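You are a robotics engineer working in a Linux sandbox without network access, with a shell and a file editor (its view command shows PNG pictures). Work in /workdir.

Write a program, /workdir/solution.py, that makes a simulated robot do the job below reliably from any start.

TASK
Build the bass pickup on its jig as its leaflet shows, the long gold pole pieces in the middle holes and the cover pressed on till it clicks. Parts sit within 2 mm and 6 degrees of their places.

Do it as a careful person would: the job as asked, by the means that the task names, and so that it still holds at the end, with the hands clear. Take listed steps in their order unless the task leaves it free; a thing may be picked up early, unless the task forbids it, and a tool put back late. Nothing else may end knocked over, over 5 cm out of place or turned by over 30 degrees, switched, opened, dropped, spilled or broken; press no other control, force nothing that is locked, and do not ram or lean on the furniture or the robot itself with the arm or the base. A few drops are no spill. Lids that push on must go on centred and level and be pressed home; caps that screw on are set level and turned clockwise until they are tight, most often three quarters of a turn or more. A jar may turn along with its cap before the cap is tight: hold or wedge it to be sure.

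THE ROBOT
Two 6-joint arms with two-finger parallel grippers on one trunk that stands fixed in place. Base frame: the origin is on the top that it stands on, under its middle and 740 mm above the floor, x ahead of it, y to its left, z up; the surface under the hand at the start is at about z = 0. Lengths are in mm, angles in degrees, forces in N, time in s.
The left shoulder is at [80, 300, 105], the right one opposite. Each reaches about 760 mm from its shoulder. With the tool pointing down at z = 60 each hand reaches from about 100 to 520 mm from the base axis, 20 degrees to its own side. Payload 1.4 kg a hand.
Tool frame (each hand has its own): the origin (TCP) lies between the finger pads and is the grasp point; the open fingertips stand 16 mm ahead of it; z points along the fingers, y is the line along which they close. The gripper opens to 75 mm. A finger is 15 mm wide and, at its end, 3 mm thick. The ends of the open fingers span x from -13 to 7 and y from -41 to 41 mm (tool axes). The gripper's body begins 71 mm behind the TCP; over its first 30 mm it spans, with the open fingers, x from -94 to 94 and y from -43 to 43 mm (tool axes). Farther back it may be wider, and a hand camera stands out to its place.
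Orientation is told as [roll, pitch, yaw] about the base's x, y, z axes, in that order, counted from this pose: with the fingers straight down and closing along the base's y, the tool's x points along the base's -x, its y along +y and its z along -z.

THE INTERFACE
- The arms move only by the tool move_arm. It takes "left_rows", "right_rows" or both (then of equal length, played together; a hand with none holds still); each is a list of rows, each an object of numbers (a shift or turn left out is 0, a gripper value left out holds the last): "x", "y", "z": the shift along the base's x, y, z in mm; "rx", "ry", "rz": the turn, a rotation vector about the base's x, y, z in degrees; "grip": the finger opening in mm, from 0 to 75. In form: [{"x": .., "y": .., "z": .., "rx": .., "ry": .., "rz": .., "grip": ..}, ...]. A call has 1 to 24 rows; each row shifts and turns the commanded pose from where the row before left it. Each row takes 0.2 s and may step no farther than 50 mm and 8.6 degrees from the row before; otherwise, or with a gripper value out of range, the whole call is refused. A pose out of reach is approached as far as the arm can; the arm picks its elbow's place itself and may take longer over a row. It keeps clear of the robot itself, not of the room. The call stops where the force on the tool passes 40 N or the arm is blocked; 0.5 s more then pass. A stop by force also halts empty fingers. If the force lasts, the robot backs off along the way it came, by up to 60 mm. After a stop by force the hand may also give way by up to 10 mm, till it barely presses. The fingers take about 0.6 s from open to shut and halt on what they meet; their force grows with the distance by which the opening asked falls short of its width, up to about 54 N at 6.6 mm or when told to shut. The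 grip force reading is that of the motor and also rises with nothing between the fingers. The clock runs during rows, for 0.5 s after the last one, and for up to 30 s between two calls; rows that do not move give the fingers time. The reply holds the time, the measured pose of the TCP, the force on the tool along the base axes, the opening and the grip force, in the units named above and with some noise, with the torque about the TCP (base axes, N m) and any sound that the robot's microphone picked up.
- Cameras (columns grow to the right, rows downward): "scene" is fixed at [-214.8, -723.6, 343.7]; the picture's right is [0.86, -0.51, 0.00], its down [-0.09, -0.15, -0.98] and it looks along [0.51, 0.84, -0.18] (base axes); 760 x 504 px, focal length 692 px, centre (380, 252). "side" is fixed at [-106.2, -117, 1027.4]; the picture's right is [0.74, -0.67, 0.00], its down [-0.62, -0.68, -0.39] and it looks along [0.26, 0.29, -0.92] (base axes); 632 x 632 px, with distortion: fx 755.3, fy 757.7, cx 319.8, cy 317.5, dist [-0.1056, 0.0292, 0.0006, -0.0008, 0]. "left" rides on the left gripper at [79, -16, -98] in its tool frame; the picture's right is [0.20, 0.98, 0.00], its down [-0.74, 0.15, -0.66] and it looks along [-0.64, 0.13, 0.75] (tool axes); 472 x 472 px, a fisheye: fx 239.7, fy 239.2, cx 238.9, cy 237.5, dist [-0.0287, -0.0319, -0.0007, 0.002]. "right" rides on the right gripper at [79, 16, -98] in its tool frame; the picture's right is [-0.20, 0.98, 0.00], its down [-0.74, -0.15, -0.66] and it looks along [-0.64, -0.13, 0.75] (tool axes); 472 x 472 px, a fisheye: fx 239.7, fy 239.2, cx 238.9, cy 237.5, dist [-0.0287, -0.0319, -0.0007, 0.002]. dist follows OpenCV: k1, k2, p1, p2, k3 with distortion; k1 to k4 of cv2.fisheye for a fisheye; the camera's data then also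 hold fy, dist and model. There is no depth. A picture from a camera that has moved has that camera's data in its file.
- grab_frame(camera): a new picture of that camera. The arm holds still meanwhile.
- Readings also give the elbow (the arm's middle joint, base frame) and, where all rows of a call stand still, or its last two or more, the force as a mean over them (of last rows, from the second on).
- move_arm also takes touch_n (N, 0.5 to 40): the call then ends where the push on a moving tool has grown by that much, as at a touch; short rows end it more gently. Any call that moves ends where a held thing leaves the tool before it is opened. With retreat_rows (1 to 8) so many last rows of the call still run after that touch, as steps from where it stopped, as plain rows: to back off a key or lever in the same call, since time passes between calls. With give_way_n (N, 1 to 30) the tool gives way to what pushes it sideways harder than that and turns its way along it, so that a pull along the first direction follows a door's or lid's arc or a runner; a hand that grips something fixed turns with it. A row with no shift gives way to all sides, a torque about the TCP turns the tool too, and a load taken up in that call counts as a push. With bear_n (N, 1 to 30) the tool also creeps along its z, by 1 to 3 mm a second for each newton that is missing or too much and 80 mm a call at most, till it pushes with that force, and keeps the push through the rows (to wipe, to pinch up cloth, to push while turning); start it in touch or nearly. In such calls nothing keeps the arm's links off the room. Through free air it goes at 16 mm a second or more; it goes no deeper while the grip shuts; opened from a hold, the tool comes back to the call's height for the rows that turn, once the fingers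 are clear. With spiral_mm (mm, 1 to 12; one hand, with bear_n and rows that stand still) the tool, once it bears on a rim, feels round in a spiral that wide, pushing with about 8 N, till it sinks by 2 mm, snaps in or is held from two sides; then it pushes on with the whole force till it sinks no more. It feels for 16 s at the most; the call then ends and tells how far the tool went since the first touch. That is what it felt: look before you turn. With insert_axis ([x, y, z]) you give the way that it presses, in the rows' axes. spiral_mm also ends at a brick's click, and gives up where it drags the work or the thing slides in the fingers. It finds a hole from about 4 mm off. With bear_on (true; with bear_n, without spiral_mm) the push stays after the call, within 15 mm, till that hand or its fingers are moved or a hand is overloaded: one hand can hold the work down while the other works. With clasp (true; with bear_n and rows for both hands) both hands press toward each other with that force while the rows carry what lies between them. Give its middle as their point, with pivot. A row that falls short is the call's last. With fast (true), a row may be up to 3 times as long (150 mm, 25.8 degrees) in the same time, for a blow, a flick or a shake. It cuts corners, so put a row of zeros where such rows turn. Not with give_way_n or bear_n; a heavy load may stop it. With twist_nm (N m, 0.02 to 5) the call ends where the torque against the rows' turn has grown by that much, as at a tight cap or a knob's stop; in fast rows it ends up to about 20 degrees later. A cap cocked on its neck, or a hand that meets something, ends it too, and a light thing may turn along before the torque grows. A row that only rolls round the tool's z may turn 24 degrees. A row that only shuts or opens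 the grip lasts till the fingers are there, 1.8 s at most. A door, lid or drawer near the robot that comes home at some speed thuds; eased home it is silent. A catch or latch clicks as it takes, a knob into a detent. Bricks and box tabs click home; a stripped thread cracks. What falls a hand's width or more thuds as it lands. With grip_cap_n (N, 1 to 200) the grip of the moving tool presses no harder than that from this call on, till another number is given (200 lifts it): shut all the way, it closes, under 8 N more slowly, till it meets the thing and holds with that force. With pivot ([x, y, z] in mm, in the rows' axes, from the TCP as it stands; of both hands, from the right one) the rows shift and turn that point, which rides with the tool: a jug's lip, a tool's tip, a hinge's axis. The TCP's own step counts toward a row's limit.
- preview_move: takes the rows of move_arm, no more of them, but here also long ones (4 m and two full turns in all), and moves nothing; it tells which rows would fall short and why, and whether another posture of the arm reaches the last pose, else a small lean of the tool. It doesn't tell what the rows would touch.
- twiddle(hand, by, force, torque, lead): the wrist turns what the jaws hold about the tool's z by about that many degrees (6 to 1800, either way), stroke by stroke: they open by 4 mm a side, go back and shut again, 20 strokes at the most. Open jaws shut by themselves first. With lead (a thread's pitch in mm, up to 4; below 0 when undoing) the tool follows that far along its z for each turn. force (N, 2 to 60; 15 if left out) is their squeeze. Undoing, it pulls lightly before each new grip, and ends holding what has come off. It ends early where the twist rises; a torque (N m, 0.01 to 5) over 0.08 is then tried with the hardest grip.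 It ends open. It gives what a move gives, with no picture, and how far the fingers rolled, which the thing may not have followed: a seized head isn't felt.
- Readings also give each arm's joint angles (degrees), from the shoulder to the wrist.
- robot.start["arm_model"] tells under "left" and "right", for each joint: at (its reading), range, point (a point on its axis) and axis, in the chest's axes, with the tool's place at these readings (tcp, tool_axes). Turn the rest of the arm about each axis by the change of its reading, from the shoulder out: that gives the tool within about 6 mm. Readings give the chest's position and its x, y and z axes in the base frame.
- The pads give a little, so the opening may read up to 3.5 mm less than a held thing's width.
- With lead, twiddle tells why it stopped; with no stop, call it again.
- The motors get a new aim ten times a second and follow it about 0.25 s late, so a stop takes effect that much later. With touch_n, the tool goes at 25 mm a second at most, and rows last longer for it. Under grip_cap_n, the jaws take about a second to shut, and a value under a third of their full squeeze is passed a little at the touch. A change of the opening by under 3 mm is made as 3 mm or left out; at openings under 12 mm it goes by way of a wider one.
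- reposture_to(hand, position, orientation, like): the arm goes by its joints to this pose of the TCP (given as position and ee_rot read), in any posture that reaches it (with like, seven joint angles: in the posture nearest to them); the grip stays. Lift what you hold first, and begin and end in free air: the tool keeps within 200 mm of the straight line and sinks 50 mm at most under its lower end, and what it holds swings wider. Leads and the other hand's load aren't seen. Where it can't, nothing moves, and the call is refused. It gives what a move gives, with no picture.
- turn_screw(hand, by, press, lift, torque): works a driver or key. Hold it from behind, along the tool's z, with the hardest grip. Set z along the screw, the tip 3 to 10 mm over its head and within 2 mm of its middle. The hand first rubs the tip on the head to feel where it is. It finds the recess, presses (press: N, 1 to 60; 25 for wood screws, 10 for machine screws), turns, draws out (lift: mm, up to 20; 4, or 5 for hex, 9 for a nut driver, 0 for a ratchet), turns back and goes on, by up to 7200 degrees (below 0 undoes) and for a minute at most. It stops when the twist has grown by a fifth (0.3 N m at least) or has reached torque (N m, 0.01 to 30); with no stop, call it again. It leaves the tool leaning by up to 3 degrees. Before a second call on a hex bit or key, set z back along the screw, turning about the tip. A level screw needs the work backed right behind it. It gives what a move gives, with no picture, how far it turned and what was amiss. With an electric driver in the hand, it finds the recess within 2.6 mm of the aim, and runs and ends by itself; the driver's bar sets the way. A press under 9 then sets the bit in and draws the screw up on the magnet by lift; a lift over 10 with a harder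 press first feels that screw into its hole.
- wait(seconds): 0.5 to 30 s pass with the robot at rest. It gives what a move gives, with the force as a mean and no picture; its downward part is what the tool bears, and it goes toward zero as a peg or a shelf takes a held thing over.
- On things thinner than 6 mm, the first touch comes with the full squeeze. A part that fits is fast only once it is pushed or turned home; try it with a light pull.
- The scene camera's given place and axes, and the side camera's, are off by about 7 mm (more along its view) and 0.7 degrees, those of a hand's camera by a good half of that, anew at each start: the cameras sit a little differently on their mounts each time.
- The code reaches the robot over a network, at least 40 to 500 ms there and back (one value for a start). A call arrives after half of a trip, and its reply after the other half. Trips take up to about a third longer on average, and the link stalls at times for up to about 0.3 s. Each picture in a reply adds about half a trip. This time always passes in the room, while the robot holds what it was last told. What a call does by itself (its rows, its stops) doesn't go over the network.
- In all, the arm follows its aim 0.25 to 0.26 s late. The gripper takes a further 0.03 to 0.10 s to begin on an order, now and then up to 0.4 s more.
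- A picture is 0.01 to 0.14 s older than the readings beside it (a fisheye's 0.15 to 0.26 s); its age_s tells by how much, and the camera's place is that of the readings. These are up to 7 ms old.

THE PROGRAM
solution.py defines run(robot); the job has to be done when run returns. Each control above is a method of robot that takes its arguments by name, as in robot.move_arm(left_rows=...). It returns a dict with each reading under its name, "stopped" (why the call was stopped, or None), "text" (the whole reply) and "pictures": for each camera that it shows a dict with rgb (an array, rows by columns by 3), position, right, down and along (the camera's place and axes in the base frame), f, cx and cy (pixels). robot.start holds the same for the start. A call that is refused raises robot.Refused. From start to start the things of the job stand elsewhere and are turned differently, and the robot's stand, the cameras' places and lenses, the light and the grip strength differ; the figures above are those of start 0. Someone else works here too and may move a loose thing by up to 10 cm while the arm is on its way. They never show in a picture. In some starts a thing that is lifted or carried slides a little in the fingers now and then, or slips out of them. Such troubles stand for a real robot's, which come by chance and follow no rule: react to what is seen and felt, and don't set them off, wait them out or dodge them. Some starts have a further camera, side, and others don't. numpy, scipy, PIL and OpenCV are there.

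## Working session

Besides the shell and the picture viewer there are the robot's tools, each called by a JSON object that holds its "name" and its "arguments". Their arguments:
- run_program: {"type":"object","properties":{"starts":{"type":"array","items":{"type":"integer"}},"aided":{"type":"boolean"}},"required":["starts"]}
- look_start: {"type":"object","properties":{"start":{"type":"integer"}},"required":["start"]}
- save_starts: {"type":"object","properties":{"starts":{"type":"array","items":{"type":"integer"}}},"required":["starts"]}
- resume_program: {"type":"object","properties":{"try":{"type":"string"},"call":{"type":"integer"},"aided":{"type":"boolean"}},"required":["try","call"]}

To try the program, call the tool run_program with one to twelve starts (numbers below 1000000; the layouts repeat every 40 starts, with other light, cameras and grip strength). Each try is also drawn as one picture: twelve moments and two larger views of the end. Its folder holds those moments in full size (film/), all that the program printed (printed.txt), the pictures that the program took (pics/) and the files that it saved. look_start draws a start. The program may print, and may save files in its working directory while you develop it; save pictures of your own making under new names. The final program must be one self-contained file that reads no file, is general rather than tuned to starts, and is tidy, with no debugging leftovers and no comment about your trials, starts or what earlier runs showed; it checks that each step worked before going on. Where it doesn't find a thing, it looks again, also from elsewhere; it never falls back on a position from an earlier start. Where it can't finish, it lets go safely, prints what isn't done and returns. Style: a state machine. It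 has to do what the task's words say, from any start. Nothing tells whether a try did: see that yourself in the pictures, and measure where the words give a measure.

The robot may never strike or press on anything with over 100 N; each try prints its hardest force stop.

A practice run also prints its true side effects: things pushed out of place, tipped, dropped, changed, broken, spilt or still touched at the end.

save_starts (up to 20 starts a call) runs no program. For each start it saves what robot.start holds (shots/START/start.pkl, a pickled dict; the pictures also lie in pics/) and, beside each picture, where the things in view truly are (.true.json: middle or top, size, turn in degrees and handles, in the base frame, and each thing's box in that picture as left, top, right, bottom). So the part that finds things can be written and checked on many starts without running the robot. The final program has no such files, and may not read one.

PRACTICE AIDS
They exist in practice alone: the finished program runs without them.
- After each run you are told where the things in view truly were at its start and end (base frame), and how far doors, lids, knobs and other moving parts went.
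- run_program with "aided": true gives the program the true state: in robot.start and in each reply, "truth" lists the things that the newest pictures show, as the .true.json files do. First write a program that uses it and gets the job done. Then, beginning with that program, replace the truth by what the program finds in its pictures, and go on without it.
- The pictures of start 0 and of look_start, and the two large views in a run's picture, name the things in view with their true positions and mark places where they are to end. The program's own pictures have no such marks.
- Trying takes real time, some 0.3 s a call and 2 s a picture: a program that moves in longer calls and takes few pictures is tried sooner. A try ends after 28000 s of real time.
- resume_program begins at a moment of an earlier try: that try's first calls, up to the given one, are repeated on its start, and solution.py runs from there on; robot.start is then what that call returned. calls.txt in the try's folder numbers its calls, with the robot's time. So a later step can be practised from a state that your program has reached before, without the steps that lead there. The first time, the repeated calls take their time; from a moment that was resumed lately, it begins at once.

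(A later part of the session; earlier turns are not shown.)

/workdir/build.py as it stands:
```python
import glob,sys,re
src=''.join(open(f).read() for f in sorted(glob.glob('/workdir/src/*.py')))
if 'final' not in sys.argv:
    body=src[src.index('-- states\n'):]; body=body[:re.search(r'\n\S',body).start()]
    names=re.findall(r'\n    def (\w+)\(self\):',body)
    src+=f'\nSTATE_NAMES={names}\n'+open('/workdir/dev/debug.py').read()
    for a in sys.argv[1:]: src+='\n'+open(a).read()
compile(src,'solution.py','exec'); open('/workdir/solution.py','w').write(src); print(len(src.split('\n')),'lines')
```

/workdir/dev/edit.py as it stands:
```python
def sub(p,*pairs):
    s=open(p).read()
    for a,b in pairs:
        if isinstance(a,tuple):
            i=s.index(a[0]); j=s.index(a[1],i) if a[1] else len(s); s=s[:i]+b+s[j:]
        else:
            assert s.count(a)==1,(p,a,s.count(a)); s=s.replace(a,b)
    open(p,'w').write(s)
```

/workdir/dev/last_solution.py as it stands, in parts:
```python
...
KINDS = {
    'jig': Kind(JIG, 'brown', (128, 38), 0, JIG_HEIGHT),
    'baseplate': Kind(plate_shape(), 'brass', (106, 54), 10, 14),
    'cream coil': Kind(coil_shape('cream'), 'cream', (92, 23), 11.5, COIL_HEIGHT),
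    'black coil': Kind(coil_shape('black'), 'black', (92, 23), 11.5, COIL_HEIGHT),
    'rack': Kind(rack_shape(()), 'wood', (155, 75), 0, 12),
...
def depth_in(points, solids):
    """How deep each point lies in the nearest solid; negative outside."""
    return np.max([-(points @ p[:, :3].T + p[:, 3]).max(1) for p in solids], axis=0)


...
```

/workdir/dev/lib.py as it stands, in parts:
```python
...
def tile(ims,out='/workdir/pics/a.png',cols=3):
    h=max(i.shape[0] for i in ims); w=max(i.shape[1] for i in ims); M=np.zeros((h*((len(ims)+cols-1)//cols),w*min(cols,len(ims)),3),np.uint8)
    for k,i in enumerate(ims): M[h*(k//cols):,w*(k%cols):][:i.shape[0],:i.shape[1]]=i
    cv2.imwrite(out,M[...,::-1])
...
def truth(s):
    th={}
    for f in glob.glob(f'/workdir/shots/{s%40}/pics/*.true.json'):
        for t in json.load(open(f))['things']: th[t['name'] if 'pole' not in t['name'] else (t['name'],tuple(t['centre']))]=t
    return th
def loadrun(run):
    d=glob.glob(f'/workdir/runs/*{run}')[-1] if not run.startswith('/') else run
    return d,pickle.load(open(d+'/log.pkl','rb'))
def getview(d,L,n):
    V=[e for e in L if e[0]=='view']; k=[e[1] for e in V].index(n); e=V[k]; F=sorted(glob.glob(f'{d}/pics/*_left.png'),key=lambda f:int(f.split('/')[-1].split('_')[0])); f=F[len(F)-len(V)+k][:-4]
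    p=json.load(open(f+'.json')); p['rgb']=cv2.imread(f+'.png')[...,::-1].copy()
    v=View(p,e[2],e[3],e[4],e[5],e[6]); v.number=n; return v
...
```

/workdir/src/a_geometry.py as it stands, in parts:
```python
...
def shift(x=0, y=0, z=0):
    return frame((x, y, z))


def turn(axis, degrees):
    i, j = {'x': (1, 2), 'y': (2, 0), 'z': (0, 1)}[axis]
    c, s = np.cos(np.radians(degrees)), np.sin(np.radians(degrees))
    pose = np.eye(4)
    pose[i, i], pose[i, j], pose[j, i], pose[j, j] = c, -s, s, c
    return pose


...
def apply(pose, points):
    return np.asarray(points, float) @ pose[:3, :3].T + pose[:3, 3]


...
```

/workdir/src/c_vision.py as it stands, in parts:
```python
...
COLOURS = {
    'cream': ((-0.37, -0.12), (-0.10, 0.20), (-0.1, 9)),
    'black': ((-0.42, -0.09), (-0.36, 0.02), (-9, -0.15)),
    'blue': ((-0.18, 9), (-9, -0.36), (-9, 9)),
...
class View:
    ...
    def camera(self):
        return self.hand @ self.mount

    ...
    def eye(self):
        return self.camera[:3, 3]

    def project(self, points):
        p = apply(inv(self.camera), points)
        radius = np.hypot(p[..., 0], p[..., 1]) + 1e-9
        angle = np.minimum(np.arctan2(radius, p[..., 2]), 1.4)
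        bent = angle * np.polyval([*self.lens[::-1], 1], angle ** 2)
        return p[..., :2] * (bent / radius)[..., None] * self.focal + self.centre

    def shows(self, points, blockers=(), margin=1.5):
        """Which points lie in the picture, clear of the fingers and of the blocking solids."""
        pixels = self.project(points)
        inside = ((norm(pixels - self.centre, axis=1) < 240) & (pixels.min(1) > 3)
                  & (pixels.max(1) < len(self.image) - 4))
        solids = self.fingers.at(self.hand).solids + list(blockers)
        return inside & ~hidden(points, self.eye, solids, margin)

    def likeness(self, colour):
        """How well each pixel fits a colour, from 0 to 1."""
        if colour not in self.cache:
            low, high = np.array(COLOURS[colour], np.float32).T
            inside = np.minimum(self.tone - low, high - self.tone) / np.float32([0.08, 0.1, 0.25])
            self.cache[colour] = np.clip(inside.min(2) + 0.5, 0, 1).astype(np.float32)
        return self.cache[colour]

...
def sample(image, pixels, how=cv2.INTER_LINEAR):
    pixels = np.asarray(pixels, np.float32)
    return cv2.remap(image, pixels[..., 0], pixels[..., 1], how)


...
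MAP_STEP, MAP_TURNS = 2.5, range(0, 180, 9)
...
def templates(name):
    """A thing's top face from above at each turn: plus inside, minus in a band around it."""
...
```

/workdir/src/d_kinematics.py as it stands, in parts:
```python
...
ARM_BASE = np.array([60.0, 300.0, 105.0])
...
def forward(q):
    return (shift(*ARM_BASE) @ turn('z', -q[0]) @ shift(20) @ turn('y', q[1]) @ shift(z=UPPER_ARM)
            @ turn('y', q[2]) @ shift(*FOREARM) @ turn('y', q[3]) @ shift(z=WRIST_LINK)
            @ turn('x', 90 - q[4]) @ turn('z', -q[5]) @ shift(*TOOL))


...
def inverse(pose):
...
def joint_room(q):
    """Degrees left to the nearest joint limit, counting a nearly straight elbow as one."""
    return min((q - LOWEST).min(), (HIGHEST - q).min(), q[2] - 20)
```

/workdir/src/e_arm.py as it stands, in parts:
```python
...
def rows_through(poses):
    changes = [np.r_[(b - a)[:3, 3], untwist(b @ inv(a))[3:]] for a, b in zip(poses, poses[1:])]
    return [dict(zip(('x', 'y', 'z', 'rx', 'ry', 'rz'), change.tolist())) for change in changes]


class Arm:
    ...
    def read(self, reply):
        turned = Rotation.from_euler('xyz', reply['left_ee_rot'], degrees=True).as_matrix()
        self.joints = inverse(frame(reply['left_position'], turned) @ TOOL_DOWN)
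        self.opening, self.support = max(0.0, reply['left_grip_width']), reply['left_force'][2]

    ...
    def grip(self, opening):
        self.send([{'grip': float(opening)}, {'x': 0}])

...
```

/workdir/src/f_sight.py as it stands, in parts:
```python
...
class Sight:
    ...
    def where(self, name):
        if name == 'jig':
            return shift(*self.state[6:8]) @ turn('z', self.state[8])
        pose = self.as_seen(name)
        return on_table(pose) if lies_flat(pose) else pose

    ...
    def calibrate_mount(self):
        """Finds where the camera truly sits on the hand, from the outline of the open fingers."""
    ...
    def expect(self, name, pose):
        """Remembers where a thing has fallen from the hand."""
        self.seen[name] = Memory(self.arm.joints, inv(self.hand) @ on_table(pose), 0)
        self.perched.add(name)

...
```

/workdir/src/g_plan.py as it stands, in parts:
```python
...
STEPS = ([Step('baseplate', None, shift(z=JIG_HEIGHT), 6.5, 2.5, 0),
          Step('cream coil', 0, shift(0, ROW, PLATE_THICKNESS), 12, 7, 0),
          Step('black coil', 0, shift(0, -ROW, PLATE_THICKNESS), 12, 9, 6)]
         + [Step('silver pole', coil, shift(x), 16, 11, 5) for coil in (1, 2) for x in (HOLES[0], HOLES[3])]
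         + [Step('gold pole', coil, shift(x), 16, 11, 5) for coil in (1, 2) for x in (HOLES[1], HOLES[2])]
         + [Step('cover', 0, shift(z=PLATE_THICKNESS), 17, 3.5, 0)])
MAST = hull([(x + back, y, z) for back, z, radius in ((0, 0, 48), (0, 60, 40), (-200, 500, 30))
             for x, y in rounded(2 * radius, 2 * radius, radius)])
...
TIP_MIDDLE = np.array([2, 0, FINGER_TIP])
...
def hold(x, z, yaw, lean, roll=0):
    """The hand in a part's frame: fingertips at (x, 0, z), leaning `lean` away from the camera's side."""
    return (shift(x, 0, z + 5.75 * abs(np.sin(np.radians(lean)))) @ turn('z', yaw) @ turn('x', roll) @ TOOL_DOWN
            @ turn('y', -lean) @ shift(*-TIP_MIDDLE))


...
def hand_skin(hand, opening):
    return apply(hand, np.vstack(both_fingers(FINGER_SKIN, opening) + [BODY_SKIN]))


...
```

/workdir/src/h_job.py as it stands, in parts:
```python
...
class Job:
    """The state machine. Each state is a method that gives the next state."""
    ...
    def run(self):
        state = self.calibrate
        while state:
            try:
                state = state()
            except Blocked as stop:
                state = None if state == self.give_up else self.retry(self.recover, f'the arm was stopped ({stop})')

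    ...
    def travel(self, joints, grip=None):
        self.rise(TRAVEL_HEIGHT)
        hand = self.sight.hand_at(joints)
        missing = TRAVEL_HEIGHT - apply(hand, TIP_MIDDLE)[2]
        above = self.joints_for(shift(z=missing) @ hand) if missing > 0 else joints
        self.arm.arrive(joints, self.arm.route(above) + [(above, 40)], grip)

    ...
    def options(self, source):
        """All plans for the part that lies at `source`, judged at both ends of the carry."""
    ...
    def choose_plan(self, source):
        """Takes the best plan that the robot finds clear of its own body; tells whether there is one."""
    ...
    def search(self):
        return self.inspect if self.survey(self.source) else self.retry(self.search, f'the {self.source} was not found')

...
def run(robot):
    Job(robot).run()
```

View /workdir/pics/a.png

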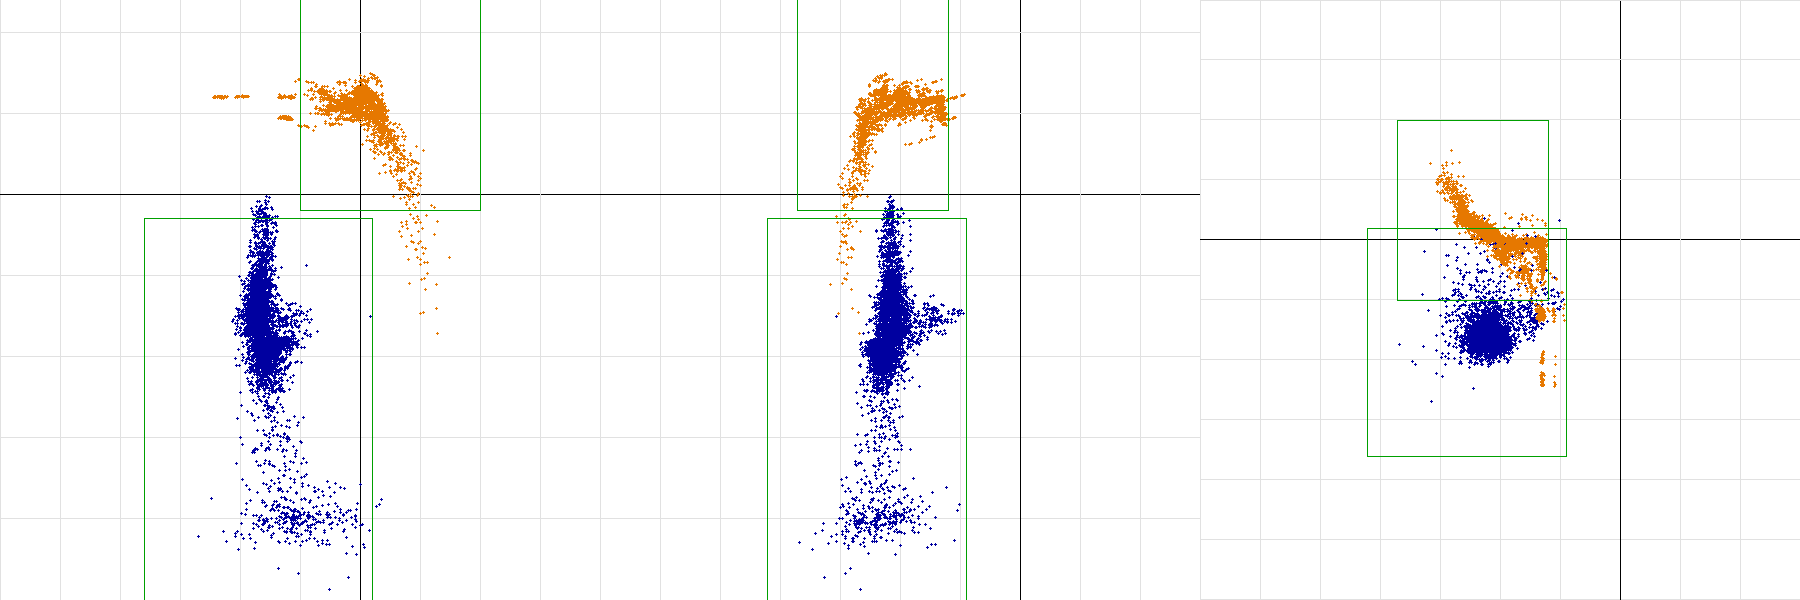

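```bash
cd /workdir && cat > dev/t33.py <<'E'
exec(open('/workdir/dev/lib.py').read())
R=pickle.load(open('/workdir/dev/tones.pkl','rb'))
B={'cream':((-0.37,-0.04),(-0.32,0.20),(0.05,9)),'black':((-0.42,-0.09),(-0.36,0.02),(-9,0.08))}
for c,b in B.items():
    lo,hi=np.array(b).T
    for name in ('cream coil','black coil'):
        m=np.array([np.clip((np.minimum(r[4]-lo,hi-r[4])/[.08,.1,.25]).min(1)+.5,0,1).mean() for r in R if r[2]==name]); print(c,name,np.percentile(m,[0,1,5,50,99,100]))
E
python dev/t33.py; cat dev/h_reach.py; ls runs | grep -v start | head; ls dev
```

```text
cream cream coil [ 0.46  0.55  0.72  1.00  1.00  1.00]
cream black coil [ 0.00  0.00  0.00  0.00  0.00  0.05]
black cream coil [ 0.00  0.00  0.00  0.00  0.03  0.08]
black black coil [ 0.90  0.94  0.97  1.00  1.00  1.00]
CASES=[(0, 2, -38.0, 326.0, 81.0), (1, 0, 212.0, 317.0, 150.0), (2, 0, 55.0, 483.0, -52.0), (4, 2, 155.0, 224.0, -73.0), (5, 2, 112.0, 149.0, -106.0), (6, 0, 213.0, 208.0, -97.0), (7, 0, 153.0, 459.0, -23.0), (8, 2, 62.0, 150.0, 93.0), (9, 2, 157.0, 161.0, 69.0), (9, 0, 131.0, 126.0, 147.0), (11, 2, 136.0, 158.0, -35.0), (12, 2, 87.0, 153.0, -178.0), (13, 1, 113.0, 424.0, -3.0), (13, 0, 176.0, 175.0, 89.0), (14, 0, 191.0, 186.0, 113.0), (15, 0, 203.0, 321.0, 139.0), (16, 0, 214.0, 321.0, 160.0), (17, 2, 155.0, 301.0, 81.0), (18, 1, 52.0, 138.0, -171.0), (20, 1, 86.0, 132.0, 127.0), (23, 2, 148.0, 424.0, -11.0), (24, 1, 150.0, 206.0, -154.0), (25, 1, 144.0, 187.0, 14.0), (29, 1, -61.0, 319.0, -47.0), (29, 0, 223.0, 338.0, 1.0), (30, 2, 141.0, 183.0, 9.0), (30, 1, 147.0, 291.0, -102.0), (31, 2, 154.0, 173.0, -113.0), (34, 1, 94.0, 146.0, -120.0), (34, 0, 87.0, 124.0, 154.0), (35, 2, 122.0, 168.0, 95.0), (36, 0, 176.0, 403.0, 74.0), (39, 2, -52.0, 303.0, -1.0), (39, 1, 32.0, 155.0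, -56.0)]

def hook(job, spy):
    def go():
        r = spy.r; job.arm.grip(75); job.sight.calibrate_mount(); q0 = job.arm.command
        job.sight.state[6:] = 260, 110, -90; job.sight.seen['jig'] = None
        job.sight.view.matches = lambda c, p: np.ones(len(p))
        for s, n, x, y, yaw in CASES:
            job.built = [step.seat for step in STEPS[:n]]; job.plans = []
            job.sight.seen = {'jig': None}; pose = shift(x, y) @ turn('z', yaw); job.sight.expect(job.source, pose)
            qv = job.joints_for(viewpoint(pose[:3, 3], 0, 90)); via = [np.r_[h, -15, 110, 80, 90, 0] for h in np.linspace(q0[0], qv[0], 5)] + [qv]
            def can(*ps):
                N[0] += 1; t = r.preview_move(left_rows=rows_through([forward(q) for q in (q0, *via, *ps)]))['text']; T[0] = t; return 'fall short' not in t
            N, T = [0], ['']; job.arm.can_reach = can; v = can()
            t0 = time.time(); ok = job.choose_plan(pose); g = ok and job.plan.grasp
            dbg('CASE', s, n, 'r%d' % np.hypot(x - 60, y - 300), v, ok, N[0] - 1, ok and 'cost %.0f' % job.plan.cost, ok and np.r_[apply(g, TIP_MIDDLE)[0], Rotation.from_matrix((g @ TOOL_DOWN)[:3, :3]).as_euler('XYZ', degrees=True)[:2]].round(), ok and inverse(pose @ job.plan.source_turn @ g).round(), '' if ok else T[0][28:90])
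    job.run = go
Q.pkl
base0.py
bundle.py
debug.py
edit.py
fit0.py
h1.py
h2.py
h3.py
h_probe.py
h_reach.py
kin0.py
last_solution.py
lib.py
mont.py
moved.py
plan_old.txt
shapes.pkl
slides.py
t1.py
t10.py
t11.py
t2.py
t20.py
t21.py
t22.py
t23.py
t24.py
t25.py
t26.py
t27.py
t28.py
t29.py
t3.py
t30.py
t31.py
t32.py
t33.py
t4.py
t5.py
t6.py
t7.py
t8.py
t9.py
tones.pkl
tones.py
vis0.py
```

```bash
cd /workdir && cat > dev/h_map.py <<'E'
def hook(job, spy):
    def go():
        r = spy.r; job.arm.grip(36); job.sight.calibrate_mount(); rng = np.random.default_rng(int(abs(r.start['left_position'][0]) * 10))
        job.travel(np.array([80, -20, 110, 80, 90, 0.]), 36); q0 = job.arm.command; out = []
        while len(out) < 700:
            h = rng.uniform(-135, -65); rad = rng.uniform(130, 270); z = rng.choice([10, 10, 45, 90])
            pose = shift(*ARM_BASE[:2]) @ turn('z', h) @ shift(rad) @ turn('z', rng.uniform(-125, 125)) @ hold(0, z, 0, rng.uniform(-25, 40), rng.choice([0, 0, rng.uniform(-24, 24)]))
            q = inverse(pose)
            if joint_room(q) < 2: continue
            mid = np.r_[q[0], -22, 118, 78, 90, q[5]]
            t = r.preview_move(left_rows=rows_through([forward(a) for a in (q0, mid, q)]))['text']
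            out.append((q, t))
        pickle.dump(out, open('map.pkl', 'wb'))
    job.run = go
E
python build.py dev/h_map.py
```

```text
1451 lines
```

{"name": "run_program", "arguments": {"starts": [18,22]}}

```text
start 18: the program ran to its end; ended at 47 s after 704 calls; force stops 0; side effects: none; picture: runs/021_start18/film.png
truly, at the start (base frame, mm): brass baseplate middle [274.0, 219.0, 23.0], turned 50.0 degrees; black coil middle [300.0, 246.0, 8.0], turned -60.0 degrees; cream coil middle [52.0, 138.0, 8.0], turned -171.0 degrees; short silver pole piece middle [169.0, -76.0, 16.0], turned -122.0 degrees; long gold pole piece middle [260.0, -83.0, 17.0], turned -122.0 degrees; long gold pole piece middle [158.0, -19.0, 17.0], turned -122.0 degrees; short silver pole piece middle [203.0, -97.0, 16.0], turned -122.0 degrees; short silver pole piece middle [226.0, -61.0, 16.0], turned -122.0 degrees; long gold pole piece middle [135.0, -55.0, 17.0], turned -122.0 degrees; long gold pole piece middle [237.0, -118.0, 17.0], turned -122.0 degrees; short silver pole piece middle [192.0, -40.0, 16.0], turned -122.0 degrees; blue pickup cover middle [318.0, 99.0, 9.0], turned -81.0 degrees; white pickguard middle [431.0, -248.0, 16.0], turned -90.0 degrees; cream pickup ring middle [335.0, -292.0, 18.0], turned -90.0 degrees; ribbed parts board middle [380.0, -250.0, 7.0], turned -90.0 degrees; cream pickup ring middle [335.0, -208.0, 18.0], turned -90.0 degrees
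truly, at the end (base frame, mm): brass baseplate middle [274.0, 219.0, 23.0], turned 50.0 degrees; black coil middle [300.0, 246.0, 8.0], turned -60.0 degrees; cream coil middle [52.0, 138.0, 8.0], turned -171.0 degrees; short silver pole piece middle [169.0, -76.0, 16.0], turned -122.0 degrees; long gold pole piece middle [260.0, -83.0, 17.0], turned -122.0 degrees; long gold pole piece middle [158.0, -19.0, 17.0], turned -122.0 degrees; short silver pole piece middle [203.0, -97.0, 16.0], turned -122.0 degrees; short silver pole piece middle [226.0, -61.0, 16.0], turned -122.0 degrees; long gold pole piece middle [135.0, -55.0, 17.0], turned -122.0 degrees; long gold pole piece middle [237.0, -118.0, 17.0], turned -122.0 degrees; short silver pole piece middle [192.0, -40.0, 16.0], turned -122.0 degrees; blue pickup cover middle [318.0, 99.0, 9.0], turned -81.0 degrees; white pickguard middle [431.0, -248.0, 16.0], turned -90.0 degrees; cream pickup ring middle [335.0, -292.0, 18.0], turned -90.0 degrees; ribbed parts board middle [380.0, -250.0, 7.0], turned -90.0 degrees; cream pickup ring middle [335.0, -208.0, 18.0], turned -90.0 degrees
built 0 calls 4 sim 8 real 88 click 0 []

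start 22: the program ran to its end; ended at 54 s after 704 calls; force stops 0; side effects: none; picture: runs/021_start22/film.png
truly, at the start (base frame, mm): brass baseplate middle [364.0, 394.0, 20.0], turned -22.0 degrees; black coil middle [72.0, 523.0, 8.0], turned -100.0 degrees; cream coil middle [425.0, 578.0, 8.0], turned 38.0 degrees; short silver pole piece middle [182.0, 227.0, 16.0], turned -110.0 degrees; long gold pole piece middle [272.0, 240.0, 17.0], turned -110.0 degrees; long gold pole piece middle [159.0, 280.0, 17.0], turned -110.0 degrees; short silver pole piece middle [220.0, 214.0, 16.0], turned -110.0 degrees; short silver pole piece middle [234.0, 253.0, 16.0], turned -110.0 degrees; long gold pole piece middle [145.0, 241.0, 17.0], turned -110.0 degrees; long gold pole piece middle [258.0, 200.0, 17.0], turned -110.0 degrees; short silver pole piece middle [197.0, 267.0, 16.0], turned -110.0 degrees; blue pickup cover middle [374.0, 457.0, 9.0], turned -105.0 degrees; cream pickup ring middle [385.0, 92.0, 18.0], turned -90.0 degrees; pole piece holder middle [208.0, 240.0, 6.0], turned -110.0 degrees; guitar body leaflet middle [643.0, -275.0, 183.0], turned -90.0 degrees; gold pickup middle [275.0, 115.0, 10.0], turned -90.0 degrees
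truly, at the end (base frame, mm): brass baseplate middle [364.0, 394.0, 20.0], turned -22.0 degrees; black coil middle [72.0, 523.0, 8.0], turned -100.0 degrees; cream coil middle [425.0, 578.0, 8.0], turned 38.0 degrees; short silver pole piece middle [182.0, 227.0, 16.0], turned -110.0 degrees; long gold pole piece middle [272.0, 240.0, 17.0], turned -110.0 degrees; long gold pole piece middle [159.0, 280.0, 17.0], turned -110.0 degrees; short silver pole piece middle [220.0, 214.0, 16.0], turned -110.0 degrees; short silver pole piece middle [234.0, 253.0, 16.0], turned -110.0 degrees; long gold pole piece middle [145.0, 241.0, 17.0], turned -110.0 degrees; long gold pole piece middle [258.0, 200.0, 17.0], turned -110.0 degrees; short silver pole piece middle [197.0, 267.0, 16.0], turned -110.0 degrees; blue pickup cover middle [374.0, 457.0, 9.0], turned -105.0 degrees; guitar body leaflet middle [643.0, -275.0, 183.0], turned -90.0 degrees; pole piece holder middle [208.0, 240.0, 6.0], turned -110.0 degrees; gold pickup middle [275.0, 115.0, 10.0], turned -90.0 degrees; black pickup middle [275.0, 40.0, 10.0], turned -90.0 degrees
built 0 calls 4 sim 8 real 91 click 0 []
```

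```bash
cd /workdir && cat > dev/t34.py <<'E'
exec(open('/workdir/dev/lib.py').read())
from collections import Counter
from scipy.optimize import minimize
D=sum((pickle.load(open(f'/workdir/runs/021_start{s}/map.pkl','rb')) for s in (18,22)),[])
print(Counter(re.sub(r'[\d.]+','#',t)[:130] for q,t in D).most_common(6))
print([t for q,t in D if 'row 2' in t][0])
Q=np.array([q for q,t in D]); bad=np.array(['fall short' in t for q,t in D]); H=np.array([forward(q) for q in Q])
# distance of tool-axis points to the base z axis
for zt in (16,-30,-70,-110,-166,-240):
  for xt in (0,-44,-90,60):
    P=np.array([apply(h,(xt,0,zt)) for h in H]); r=np.hypot(P[:,0],P[:,1])
    ths=np.arange(40,220,2); e=[((r<t)!=bad).mean() for t in ths]; print((xt,zt),ths[np.argmin(e)],round(min(e),3),end=' | ')
  print()
print(bad.mean())
E
python dev/t34.py
```

```text
[('every row is in reach', 947), ("left hand would fall short: row # (row #: the arm would meet the robot's body; short by # mm and # degrees; no clear posture reach", 445), ("left hand would fall short: row # (row #: the arm would meet the robot's body; short by # mm and # degrees; another posture of the", 8)]
left hand would fall short: row 2 (row 2: the arm would meet the robot's body; short by 11.0 mm and 2.0 degrees; no clear posture reaches the last pose from here; it does with the tool turned by [0.0, -15.0, 1.0] degrees about the base axes)
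(0, 16) 82 0.253 | (-44, 16) 82 0.237 | (-90, 16) 74 0.276 | (60, 16) 78 0.318 | 
(0, -30) 94 0.232 | (-44, -30) 88 0.208 | (-90, -30) 70 0.251 | (60, -30) 94 0.314 | 
(0, -70) 104 0.214 | (-44, -70) 96 0.185 | (-90, -70) 70 0.242 | (60, -70) 88 0.31 | 
(0, -110) 110 0.207 | (-44, -110) 102 0.176 | (-90, -110) 78 0.233 | (60, -110) 78 0.307 | 
(0, -166) 102 0.212 | (-44, -166) 106 0.176 | (-90, -166) 80 0.229 | (60, -166) 70 0.302 | 
(0, -240) 100 0.224 | (-44, -240) 98 0.208 | (-90, -240) 84 0.241 | (60, -240) 94 0.302 | 
0.32357142857142857
```

```bash
cd /workdir && cat > dev/t35.py <<'E'
exec(open('/workdir/dev/lib.py').read())
from scipy.optimize import minimize
D=sum((pickle.load(open(f'/workdir/runs/021_start{s}/map.pkl','rb')) for s in (18,22)),[])
Q=np.array([q for q,t in D]); bad=np.array(['fall short' in t for q,t in D]); H=np.array([forward(q) for q in Q])
g=np.array([-depth_in(hand_skin(h,36),[MAST]).max() for h in H]); ths=np.arange(0,120,2); e=[((g<t)!=bad).mean() for t in ths]; print('now',ths[np.argmin(e)],min(e))
def gaps(p,nh):
    S=p[:4*nh].reshape(-1,4); a,b,ra=p[4*nh:4*nh+3],p[4*nh+3:4*nh+6],0
    P=np.einsum('nij,kj->nki',H[:,:3,:3],S[:,:3])+H[:,None,:3,3]
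    t=np.clip((P-a)@(b-a)/((b-a)@(b-a)),0,1); d=norm(P-a-t[...,None]*(b-a),axis=2)-S[:,3]
    return d.min(1)
def loss(p,nh): return np.logaddexp(0,np.where(bad,1,-1)*gaps(p,nh)/3).mean()
rng=np.random.default_rng(0)
for S in ([(-40,0,-100,100)],[(-80,0,-90,80),(60,-16,-100,80),(-44,0,-200,80)],[(-80,0,-90,80),(60,-16,-100,80),(-44,0,-200,80),(-30,40,-90,70),(-30,-40,-90,70),(0,0,0,50)]):
    p=np.r_[np.ravel(S),0,0,30,-20,0,250]; r=minimize(loss,p,args=(len(S),),method='Powell',options=dict(maxfev=15000)); r=minimize(loss,r.x,args=(len(S),),method='BFGS')
    print(r.fun,((gaps(r.x,len(S))<0)!=bad).mean()); print(r.x[:-6].reshape(-1,4).round(),r.x[-6:].round())
E
time python dev/t35.py
```

```text
now 0 0.16285714285714287
1.2993278239168444 0.2257142857142857
[[-20.00   9.00 -97.00  89.00]] [ 58.00 175.00   3.00 -23.00  -3.00 137.00]
0.9893976696162073 0.1992857142857143
[[  -1.00   20.00    9.00   26.00]
 [  99.00   -6.00 -155.00   31.00]
 [ -30.00    1.00 -143.00   98.00]] [ 81.00 182.00  -7.00 -32.00  -6.00 162.00]
0.7688968853904722 0.17642857142857143
[[ -39.00    0.00 -123.00   74.00]
 [  96.00   17.00 -138.00   28.00]
 [  11.00  -17.00  -22.00   32.00]
 [ -39.00  -24.00 -407.00   85.00]
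 [ -36.00  -41.00   67.00   18.00]
 [ -12.00   75.00   28.00   26.00]] [ 112.00  148.00 -137.00 -156.00  -74.00  448.00]
real	0m43.114s
user	0m40.297s
sys	0m2.984s
```

```bash
cd /workdir && cat > dev/t36.py <<'E'
exec(open('/workdir/dev/lib.py').read())
from collections import Counter
D=sum((pickle.load(open(f'/workdir/runs/021_start{s}/map.pkl','rb')) for s in (18,22)),[])
print(Counter(t[27:42] for q,t in D))
Q=np.array([q for q,t in D]); bad=np.array(['fall short' in t for q,t in D]); r1=np.array(['row 1' in t for q,t in D]); H=np.array([forward(q) for q in Q])
ims=[]
for name,pt in (('tip',(0,0,16)),('body',(-44,0,-100)),('wrist',(-44,0,-240))):
    im=np.full((560,600,3),255,np.uint8); P=lambda p:(int((p[0]+200)*1.4),int(560-(p[1]+50)*1.4))
    for h,b,a in zip(H,bad,r1): cv2.circle(im,P(apply(h,pt)),2,((0,0,255) if a else (255,0,0)) if b else (0,170,0),-1)
    for r in (50,100,150): cv2.circle(im,P((0,0)),int(r*1.4),(0,0,0),1)
    cv2.circle(im,P((60,300)),60,(0,0,0),1); cv2.putText(im,name,(5,15),0,.5,(0,0,0)); ims.append(im)
tile(ims)
E
python dev/t36.py
```

```text
Counter({'': 947, ' row 2 (row 2: ': 453})
```

View /workdir/pics/a.png

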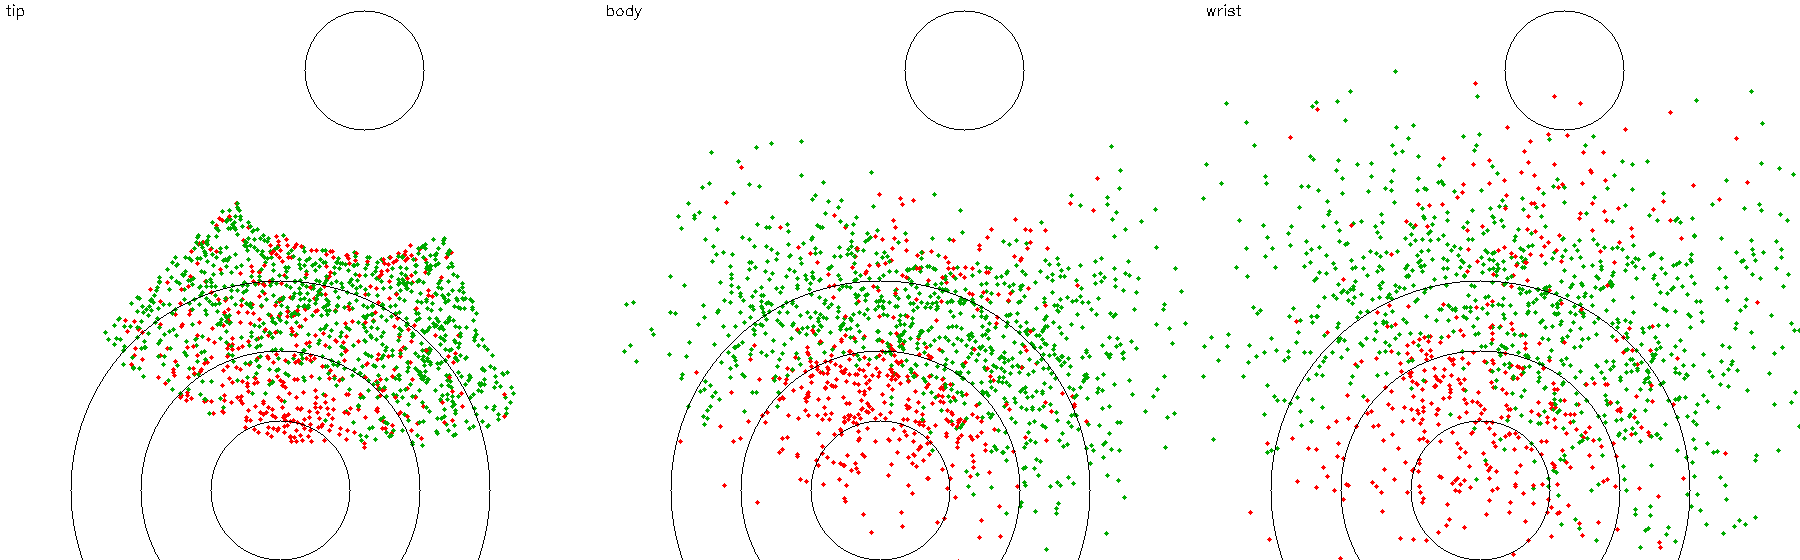

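```bash
cd /workdir && cat > dev/t37.py <<'E'
exec(open('/workdir/dev/lib.py').read())
D=sum((pickle.load(open(f'/workdir/runs/021_start{s}/map.pkl','rb')) for s in (18,22)),[])
Q=np.array([q for q,t in D]); bad=np.array(['fall short' in t for q,t in D]); H=np.array([forward(q) for q in Q])
g=np.array([-depth_in(hand_skin(h,36),[MAST]).max() for h in H]); k=g>25; print(k.sum(),bad[k].mean())
Q,bad,H=Q[k],bad[k],H[k]
def best(f):
    ths=np.percentile(f,np.linspace(0,100,201)); e=np.array([[((f<t)!=bad).mean(),((f>t)!=bad).mean()] for t in ths]); i,j=np.unravel_index(e.argmin(),e.shape); return round(e.min(),3),'<>'[j],round(ths[i],1)
print([best(Q[:,i]) for i in range(6)])
res=[]
for pt in itertools.product((-94,-44,0,40,80,110),(-50,-16,0,50),(16,-40,-80,-120,-166,-240)):
    P=np.einsum('nij,j->ni',H[:,:3,:3],pt)+H[:,:3,3]
    res.append((best(norm(P[:,:2]-ARM_BASE[:2],axis=1)),'r',pt))
    for z in (0,50,105,160): res.append((best(norm(P-(60,300,z),axis=1)),z,pt))
    res.append((best(P[:,2]),'z',pt))
for r in sorted(res,key=lambda r:r[0][0])[:6]: print(r)
T=[t for (q,t),kk in zip(D,k) if kk and 'short' in t]
for q,h,t in list(zip(Q[bad],H[bad],T))[:14]: print(q.round(),apply(h,TIP_MIDDLE).round(),re.search(r'short by [\d.]+ mm',t).group(0))
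E
python dev/t37.py
```

```text
784 0.13010204081632654
[(np.float64(0.13), '<', np.float64(16.9)), (np.float64(0.115), '<', np.float64(-50.1)), (np.float64(0.106), '>', np.float64(151.1)), (np.float64(0.128), '<', np.float64(31.5)), (np.float64(0.13), '<', np.float64(51.0)), (np.float64(0.13), '<', np.float64(-115.2))]
((np.float64(0.062), '<', np.float64(93.3)), 50, (80, -16, -80))
((np.float64(0.065), '<', np.float64(102.0)), 105, (40, -16, -120))
((np.float64(0.065), '<', np.float64(79.0)), 105, (80, -16, -120))
((np.float64(0.065), '<', np.float64(89.1)), 0, (110, -16, -40))
((np.float64(0.065), '<', np.float64(78.9)), 50, (110, -16, -80))
((np.float64(0.068), '<', np.float64(148.1)), 0, (40, -16, -80))
[ 90.00 -51.00 159.00  40.00  95.00   8.00] [  70.00  135.00   13.00] short by 53.0 mm
[129.00 -54.00 153.00  45.00  95.00   6.00] [-42.00 159.00  48.00] short by 34.0 mm
[ 80.00 -27.00 147.00  43.00  81.00 -26.00] [  85.00  124.00   12.00] short by 32.0 mm
[114.00 -25.00 148.00  44.00  69.00  -9.00] [-56.00 178.00  12.00] short by 67.0 mm
[114.00 -49.00 161.00  31.00  87.00  16.00] [-39.00 137.00  13.00] short by 22.0 mm
[104.00  -5.00 114.00  79.00 110.00  60.00] [  38.00  108.00   91.00] short by 26.0 mm
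[ 81.00  -7.00 141.00  61.00  76.00  42.00] [   3.00  180.00   12.00] short by 11.0 mm
[107.00 -44.00 154.00  52.00 104.00  36.00] [  38.00  168.00   12.00] short by 19.0 mm
[121.00 -41.00 154.00  43.00  92.00   6.00] [-20.00 162.00  12.00] short by 53.0 mm
[  54.00  -27.00  148.00   65.00   60.00 -102.00] [  90.00  169.00   13.00] short by 10.0 mm
[ 74.00 -37.00 154.00  50.00  55.00 -68.00] [  34.00  140.00   13.00] short by 5.0 mm
[106.00 -31.00 149.00  55.00 119.00  76.00] [  67.00  145.00   13.00] short by 8.0 mm
[ 75.00 -31.00 153.00  59.00  77.00  86.00] [   6.00  166.00   11.00] short by 27.0 mm
[ 82.00 -45.00 159.00  32.00  76.00 -20.00] [  57.00  107.00   13.00] short by 69.0 mm
```

```bash
cd /workdir && grep -n "STATE approach 1" -B6 runs/020_start18/log.txt | head -8 | cut -c1-170; cat > dev/t38.py <<'E'
exec(open('/workdir/dev/lib.py').read())
d,L=loadrun('020_start18')
class R: start=pickle.load(open('/workdir/shots/18/start.pkl','rb'))
job=Job(R); log=open(d+'/log.txt').read()
off=np.array(re.search(r'STATE approach 1 off \[(.*)\]',log).group(1).split(),float); job.sight.state[:6]=off; job.sight.state[6:]=200,110,-90
n=[e[1] for e in L if e[0]=='view']; n=int(re.findall(r'detect@(\d+) cream',log.split('STATE approach 1')[0])[-1]); job.sight.view=getview(d,L,n)
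p=np.array(re.findall(r'detect@\d+ cream coil \[(.*?)\]',log.split('STATE approach 1')[0])[-1].split(),float); pose=shift(*p[:2])@turn('z',p[5]); print(p,off)
job.built=[STEPS[0].seat]; job.sight.seen={'jig':None}; job.sight.expect('cream coil',pose)
N=[]
def can(a,b): N.append(b); return False
job.arm.can_reach=can; job.choose_plan(pose)
for q in N[:8]+N[10::10]: print(q.round(),apply(forward(q),TIP_MIDDLE).round(),apply(forward(q),(80,-16,-98)).round())
O=list(job.options(pose)); print(len(O),sum(o.cost<80 for o in O))
E
python dev/t38.py
```

```text
86-STATE inspect 1 off [ 0.00  0.42 -1.13 -5.50 -0.42  1.45]
87-   #36 t75 move n14  [78.5, 154.1, 108.4] F [2.1, 0.5, 2.3] g 75.0 0.0  
88-     arrive q [ 84.00 -17.00 123.00  75.00  90.00  -1.00] miss [ 0.36  0.15 -0.40  0.52  0.41  0.23]
89-     detect@37 cream coil [ 78.58 136.53   1.26  -0.15  -0.36   9.22] sup 1.00 col 1.00 seen 1.00 d214
90-     detect@37 rack [223.19 -73.21  -0.89   1.42  -1.26 146.41] sup 0.95 col 0.94 seen 0.44 d386
91-     detect@37 cover [345.23  99.03   1.18  -0.14   0.33  98.67] sup 1.00 col 1.00 seen 1.00 d370
92:STATE approach 1 off [ 0.00  0.31 -0.87 -5.41 -0.53  1.36]
--
[ 78.58 136.53   1.26  -0.15  -0.36   9.22] [ 0.00  0.31 -0.87 -5.41 -0.53  1.36]
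[ 68.00 -20.00 146.00  60.00  92.00  76.00] [  70.00  171.00    2.00] [ -3.00 132.00 113.00]
[ 63.00 -18.00 146.00  60.00  87.00  71.00] [  68.00  170.00    3.00] [   6.00  132.00  121.00]
[ 58.00 -15.00 145.00  60.00  83.00  66.00] [  65.00  169.00    5.00] [  15.00  132.00  129.00]
[ 54.00 -11.00 145.00  60.00  78.00  61.00] [  63.00  168.00    7.00] [  26.00  132.00  136.00]
[  71.00  -19.00  145.00   66.00   67.00 -101.00] [  72.00  171.00    4.00] [ 188.00  196.00   77.00]
[ 77.00 -21.00 145.00  64.00  72.00 -95.00] [  76.00  171.00    3.00] [ 184.00  194.00   87.00]
[ 51.00 -10.00 144.00  60.00  79.00  58.00] [  72.00  169.00    7.00] [  35.00  133.00  136.00]
[ 74.00 -20.00 145.00  65.00  72.00 -99.00] [  83.00  173.00    4.00] [ 193.00  195.00   87.00]
[ 76.00 -21.00 145.00  64.00  77.00 -96.00] [  95.00  174.00    3.00] [ 196.00  195.00   96.00]
[  65.00  -17.00  144.00   68.00   68.00 -109.00] [  88.00  173.00    5.00] [ 205.00  198.00   76.00]
[  61.00  -16.00  143.00   69.00   68.00 -112.00] [  97.00  175.00    5.00] [ 214.00  199.00   76.00]
[ 38.00  -8.00 144.00  58.00  72.00  44.00] [  86.00  168.00    8.00] [  62.00  153.00  144.00]
[ 93.00 -31.00 152.00  57.00  88.00 -79.00] [  94.00  171.00    0.00] [ 172.00  203.00  110.00]
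[  67.00  -16.00  145.00   67.00   58.00 -107.00] [  50.00  167.00    6.00] [ 177.00  196.00   56.00]
[ 50.00  -7.00 144.00  61.00  75.00  56.00] [  62.00  167.00    9.00] [  37.00  132.00  141.00]
[ 41.00 -10.00 146.00  58.00  72.00  46.00] [  78.00  167.00    8.00] [  52.00  152.00  144.00]
1274 954
```

```bash
cd /workdir && cat > /tmp/e.py <<'E'
exec(open('/workdir/dev/edit.py').read())
sub('src/c_vision.py',
("'cream': ((-0.37, -0.12), (-0.10, 0.20), (-0.1, 9)),","'cream': ((-0.37, -0.04), (-0.32, 0.20), (0.05, 9)),"),
("(-0.36, 0.02), (-9, -0.15)),","(-0.36, 0.02), (-9, 0.08)),"))
E
python /tmp/e.py; cat > dev/t39.py <<'E'
exec(open('/workdir/dev/lib.py').read())
def cand2(view, name, w, count=3):
    kind, axis = KINDS[name], np.arange(-380, 380, MAP_STEP)
    middle = view.eye[:2] + 120 * view.camera[:2, 2]
    x, y = np.meshgrid(axis + middle[0], axis + middle[1])
    points = np.dstack([x, y, np.full_like(x, kind.face)])
    coarse = points[::2, ::2]
    shown = view.shows(coarse.reshape(-1, 3)).reshape(coarse.shape[:2]).repeat(2, 0).repeat(2, 1)
    shown &= norm(points[..., :2] - view.eye[:2], axis=2) < 2.4 * view.eye[2]
    evidence = np.where(shown, sample(view.likeness(kind.colour)-w*view.likeness('table'), view.project(points)), 0.2)
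    scores = np.array([cv2.filter2D(evidence.astype(np.float32), -1, t) for t in templates(name)])
    best, found = scores.max(0), []
    while len(found) < count and best.max() > 0.25:
        at = np.unravel_index(best.argmax(), best.shape)
        found.append((x[at], y[at], best[at]))
        best[np.hypot(x - x[at], y - y[at]) < 35] = 0
    return np.array(found).reshape(-1,3)
R=pickle.load(open('/workdir/dev/tones.pkl','rb')); R=[r for r in R if 'coil' in r[2]][::4]; C={}; S={0:[],.5:[],1:[]}
for run,n,name,*_ in R:
    if run not in C: C={run:loadrun(run)}
    v=getview(*C[run],n); t=truth(int(run.split('start')[1]))[name]['centre']
    for w in S:
        c=cand2(v,name,w,5); hit=norm(c[:,:2]-t[:2],axis=1)<40
        S[w].append((hit.argmax() if hit.any() else 9, c[hit.argmax(),2] if hit.any() else 0, c[~hit,2].max(initial=0)))
for w,s in S.items(): s=np.array(s); print(w,np.bincount(s[:,0].astype(int)),np.percentile(s[:,1],[1,3,10,50]),np.percentile(s[:,2],[10,50,90]))
E
time python dev/t39.py
```

```text
0 [ 168    8    0    2    0    0    0    0    0    2] [ 0.37  0.57  0.67  0.78] [ 0.00  0.51  0.73]
0.5 [ 178    2] [ 0.81  0.87  1.00  1.13] [ 0.48  0.68  0.86]
1 [ 178    1    1] [ 1.05  1.13  1.27  1.51] [ 0.67  0.88  1.04]
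real	1m25.442s
user	2m20.182s
sys	0m0.264s
```

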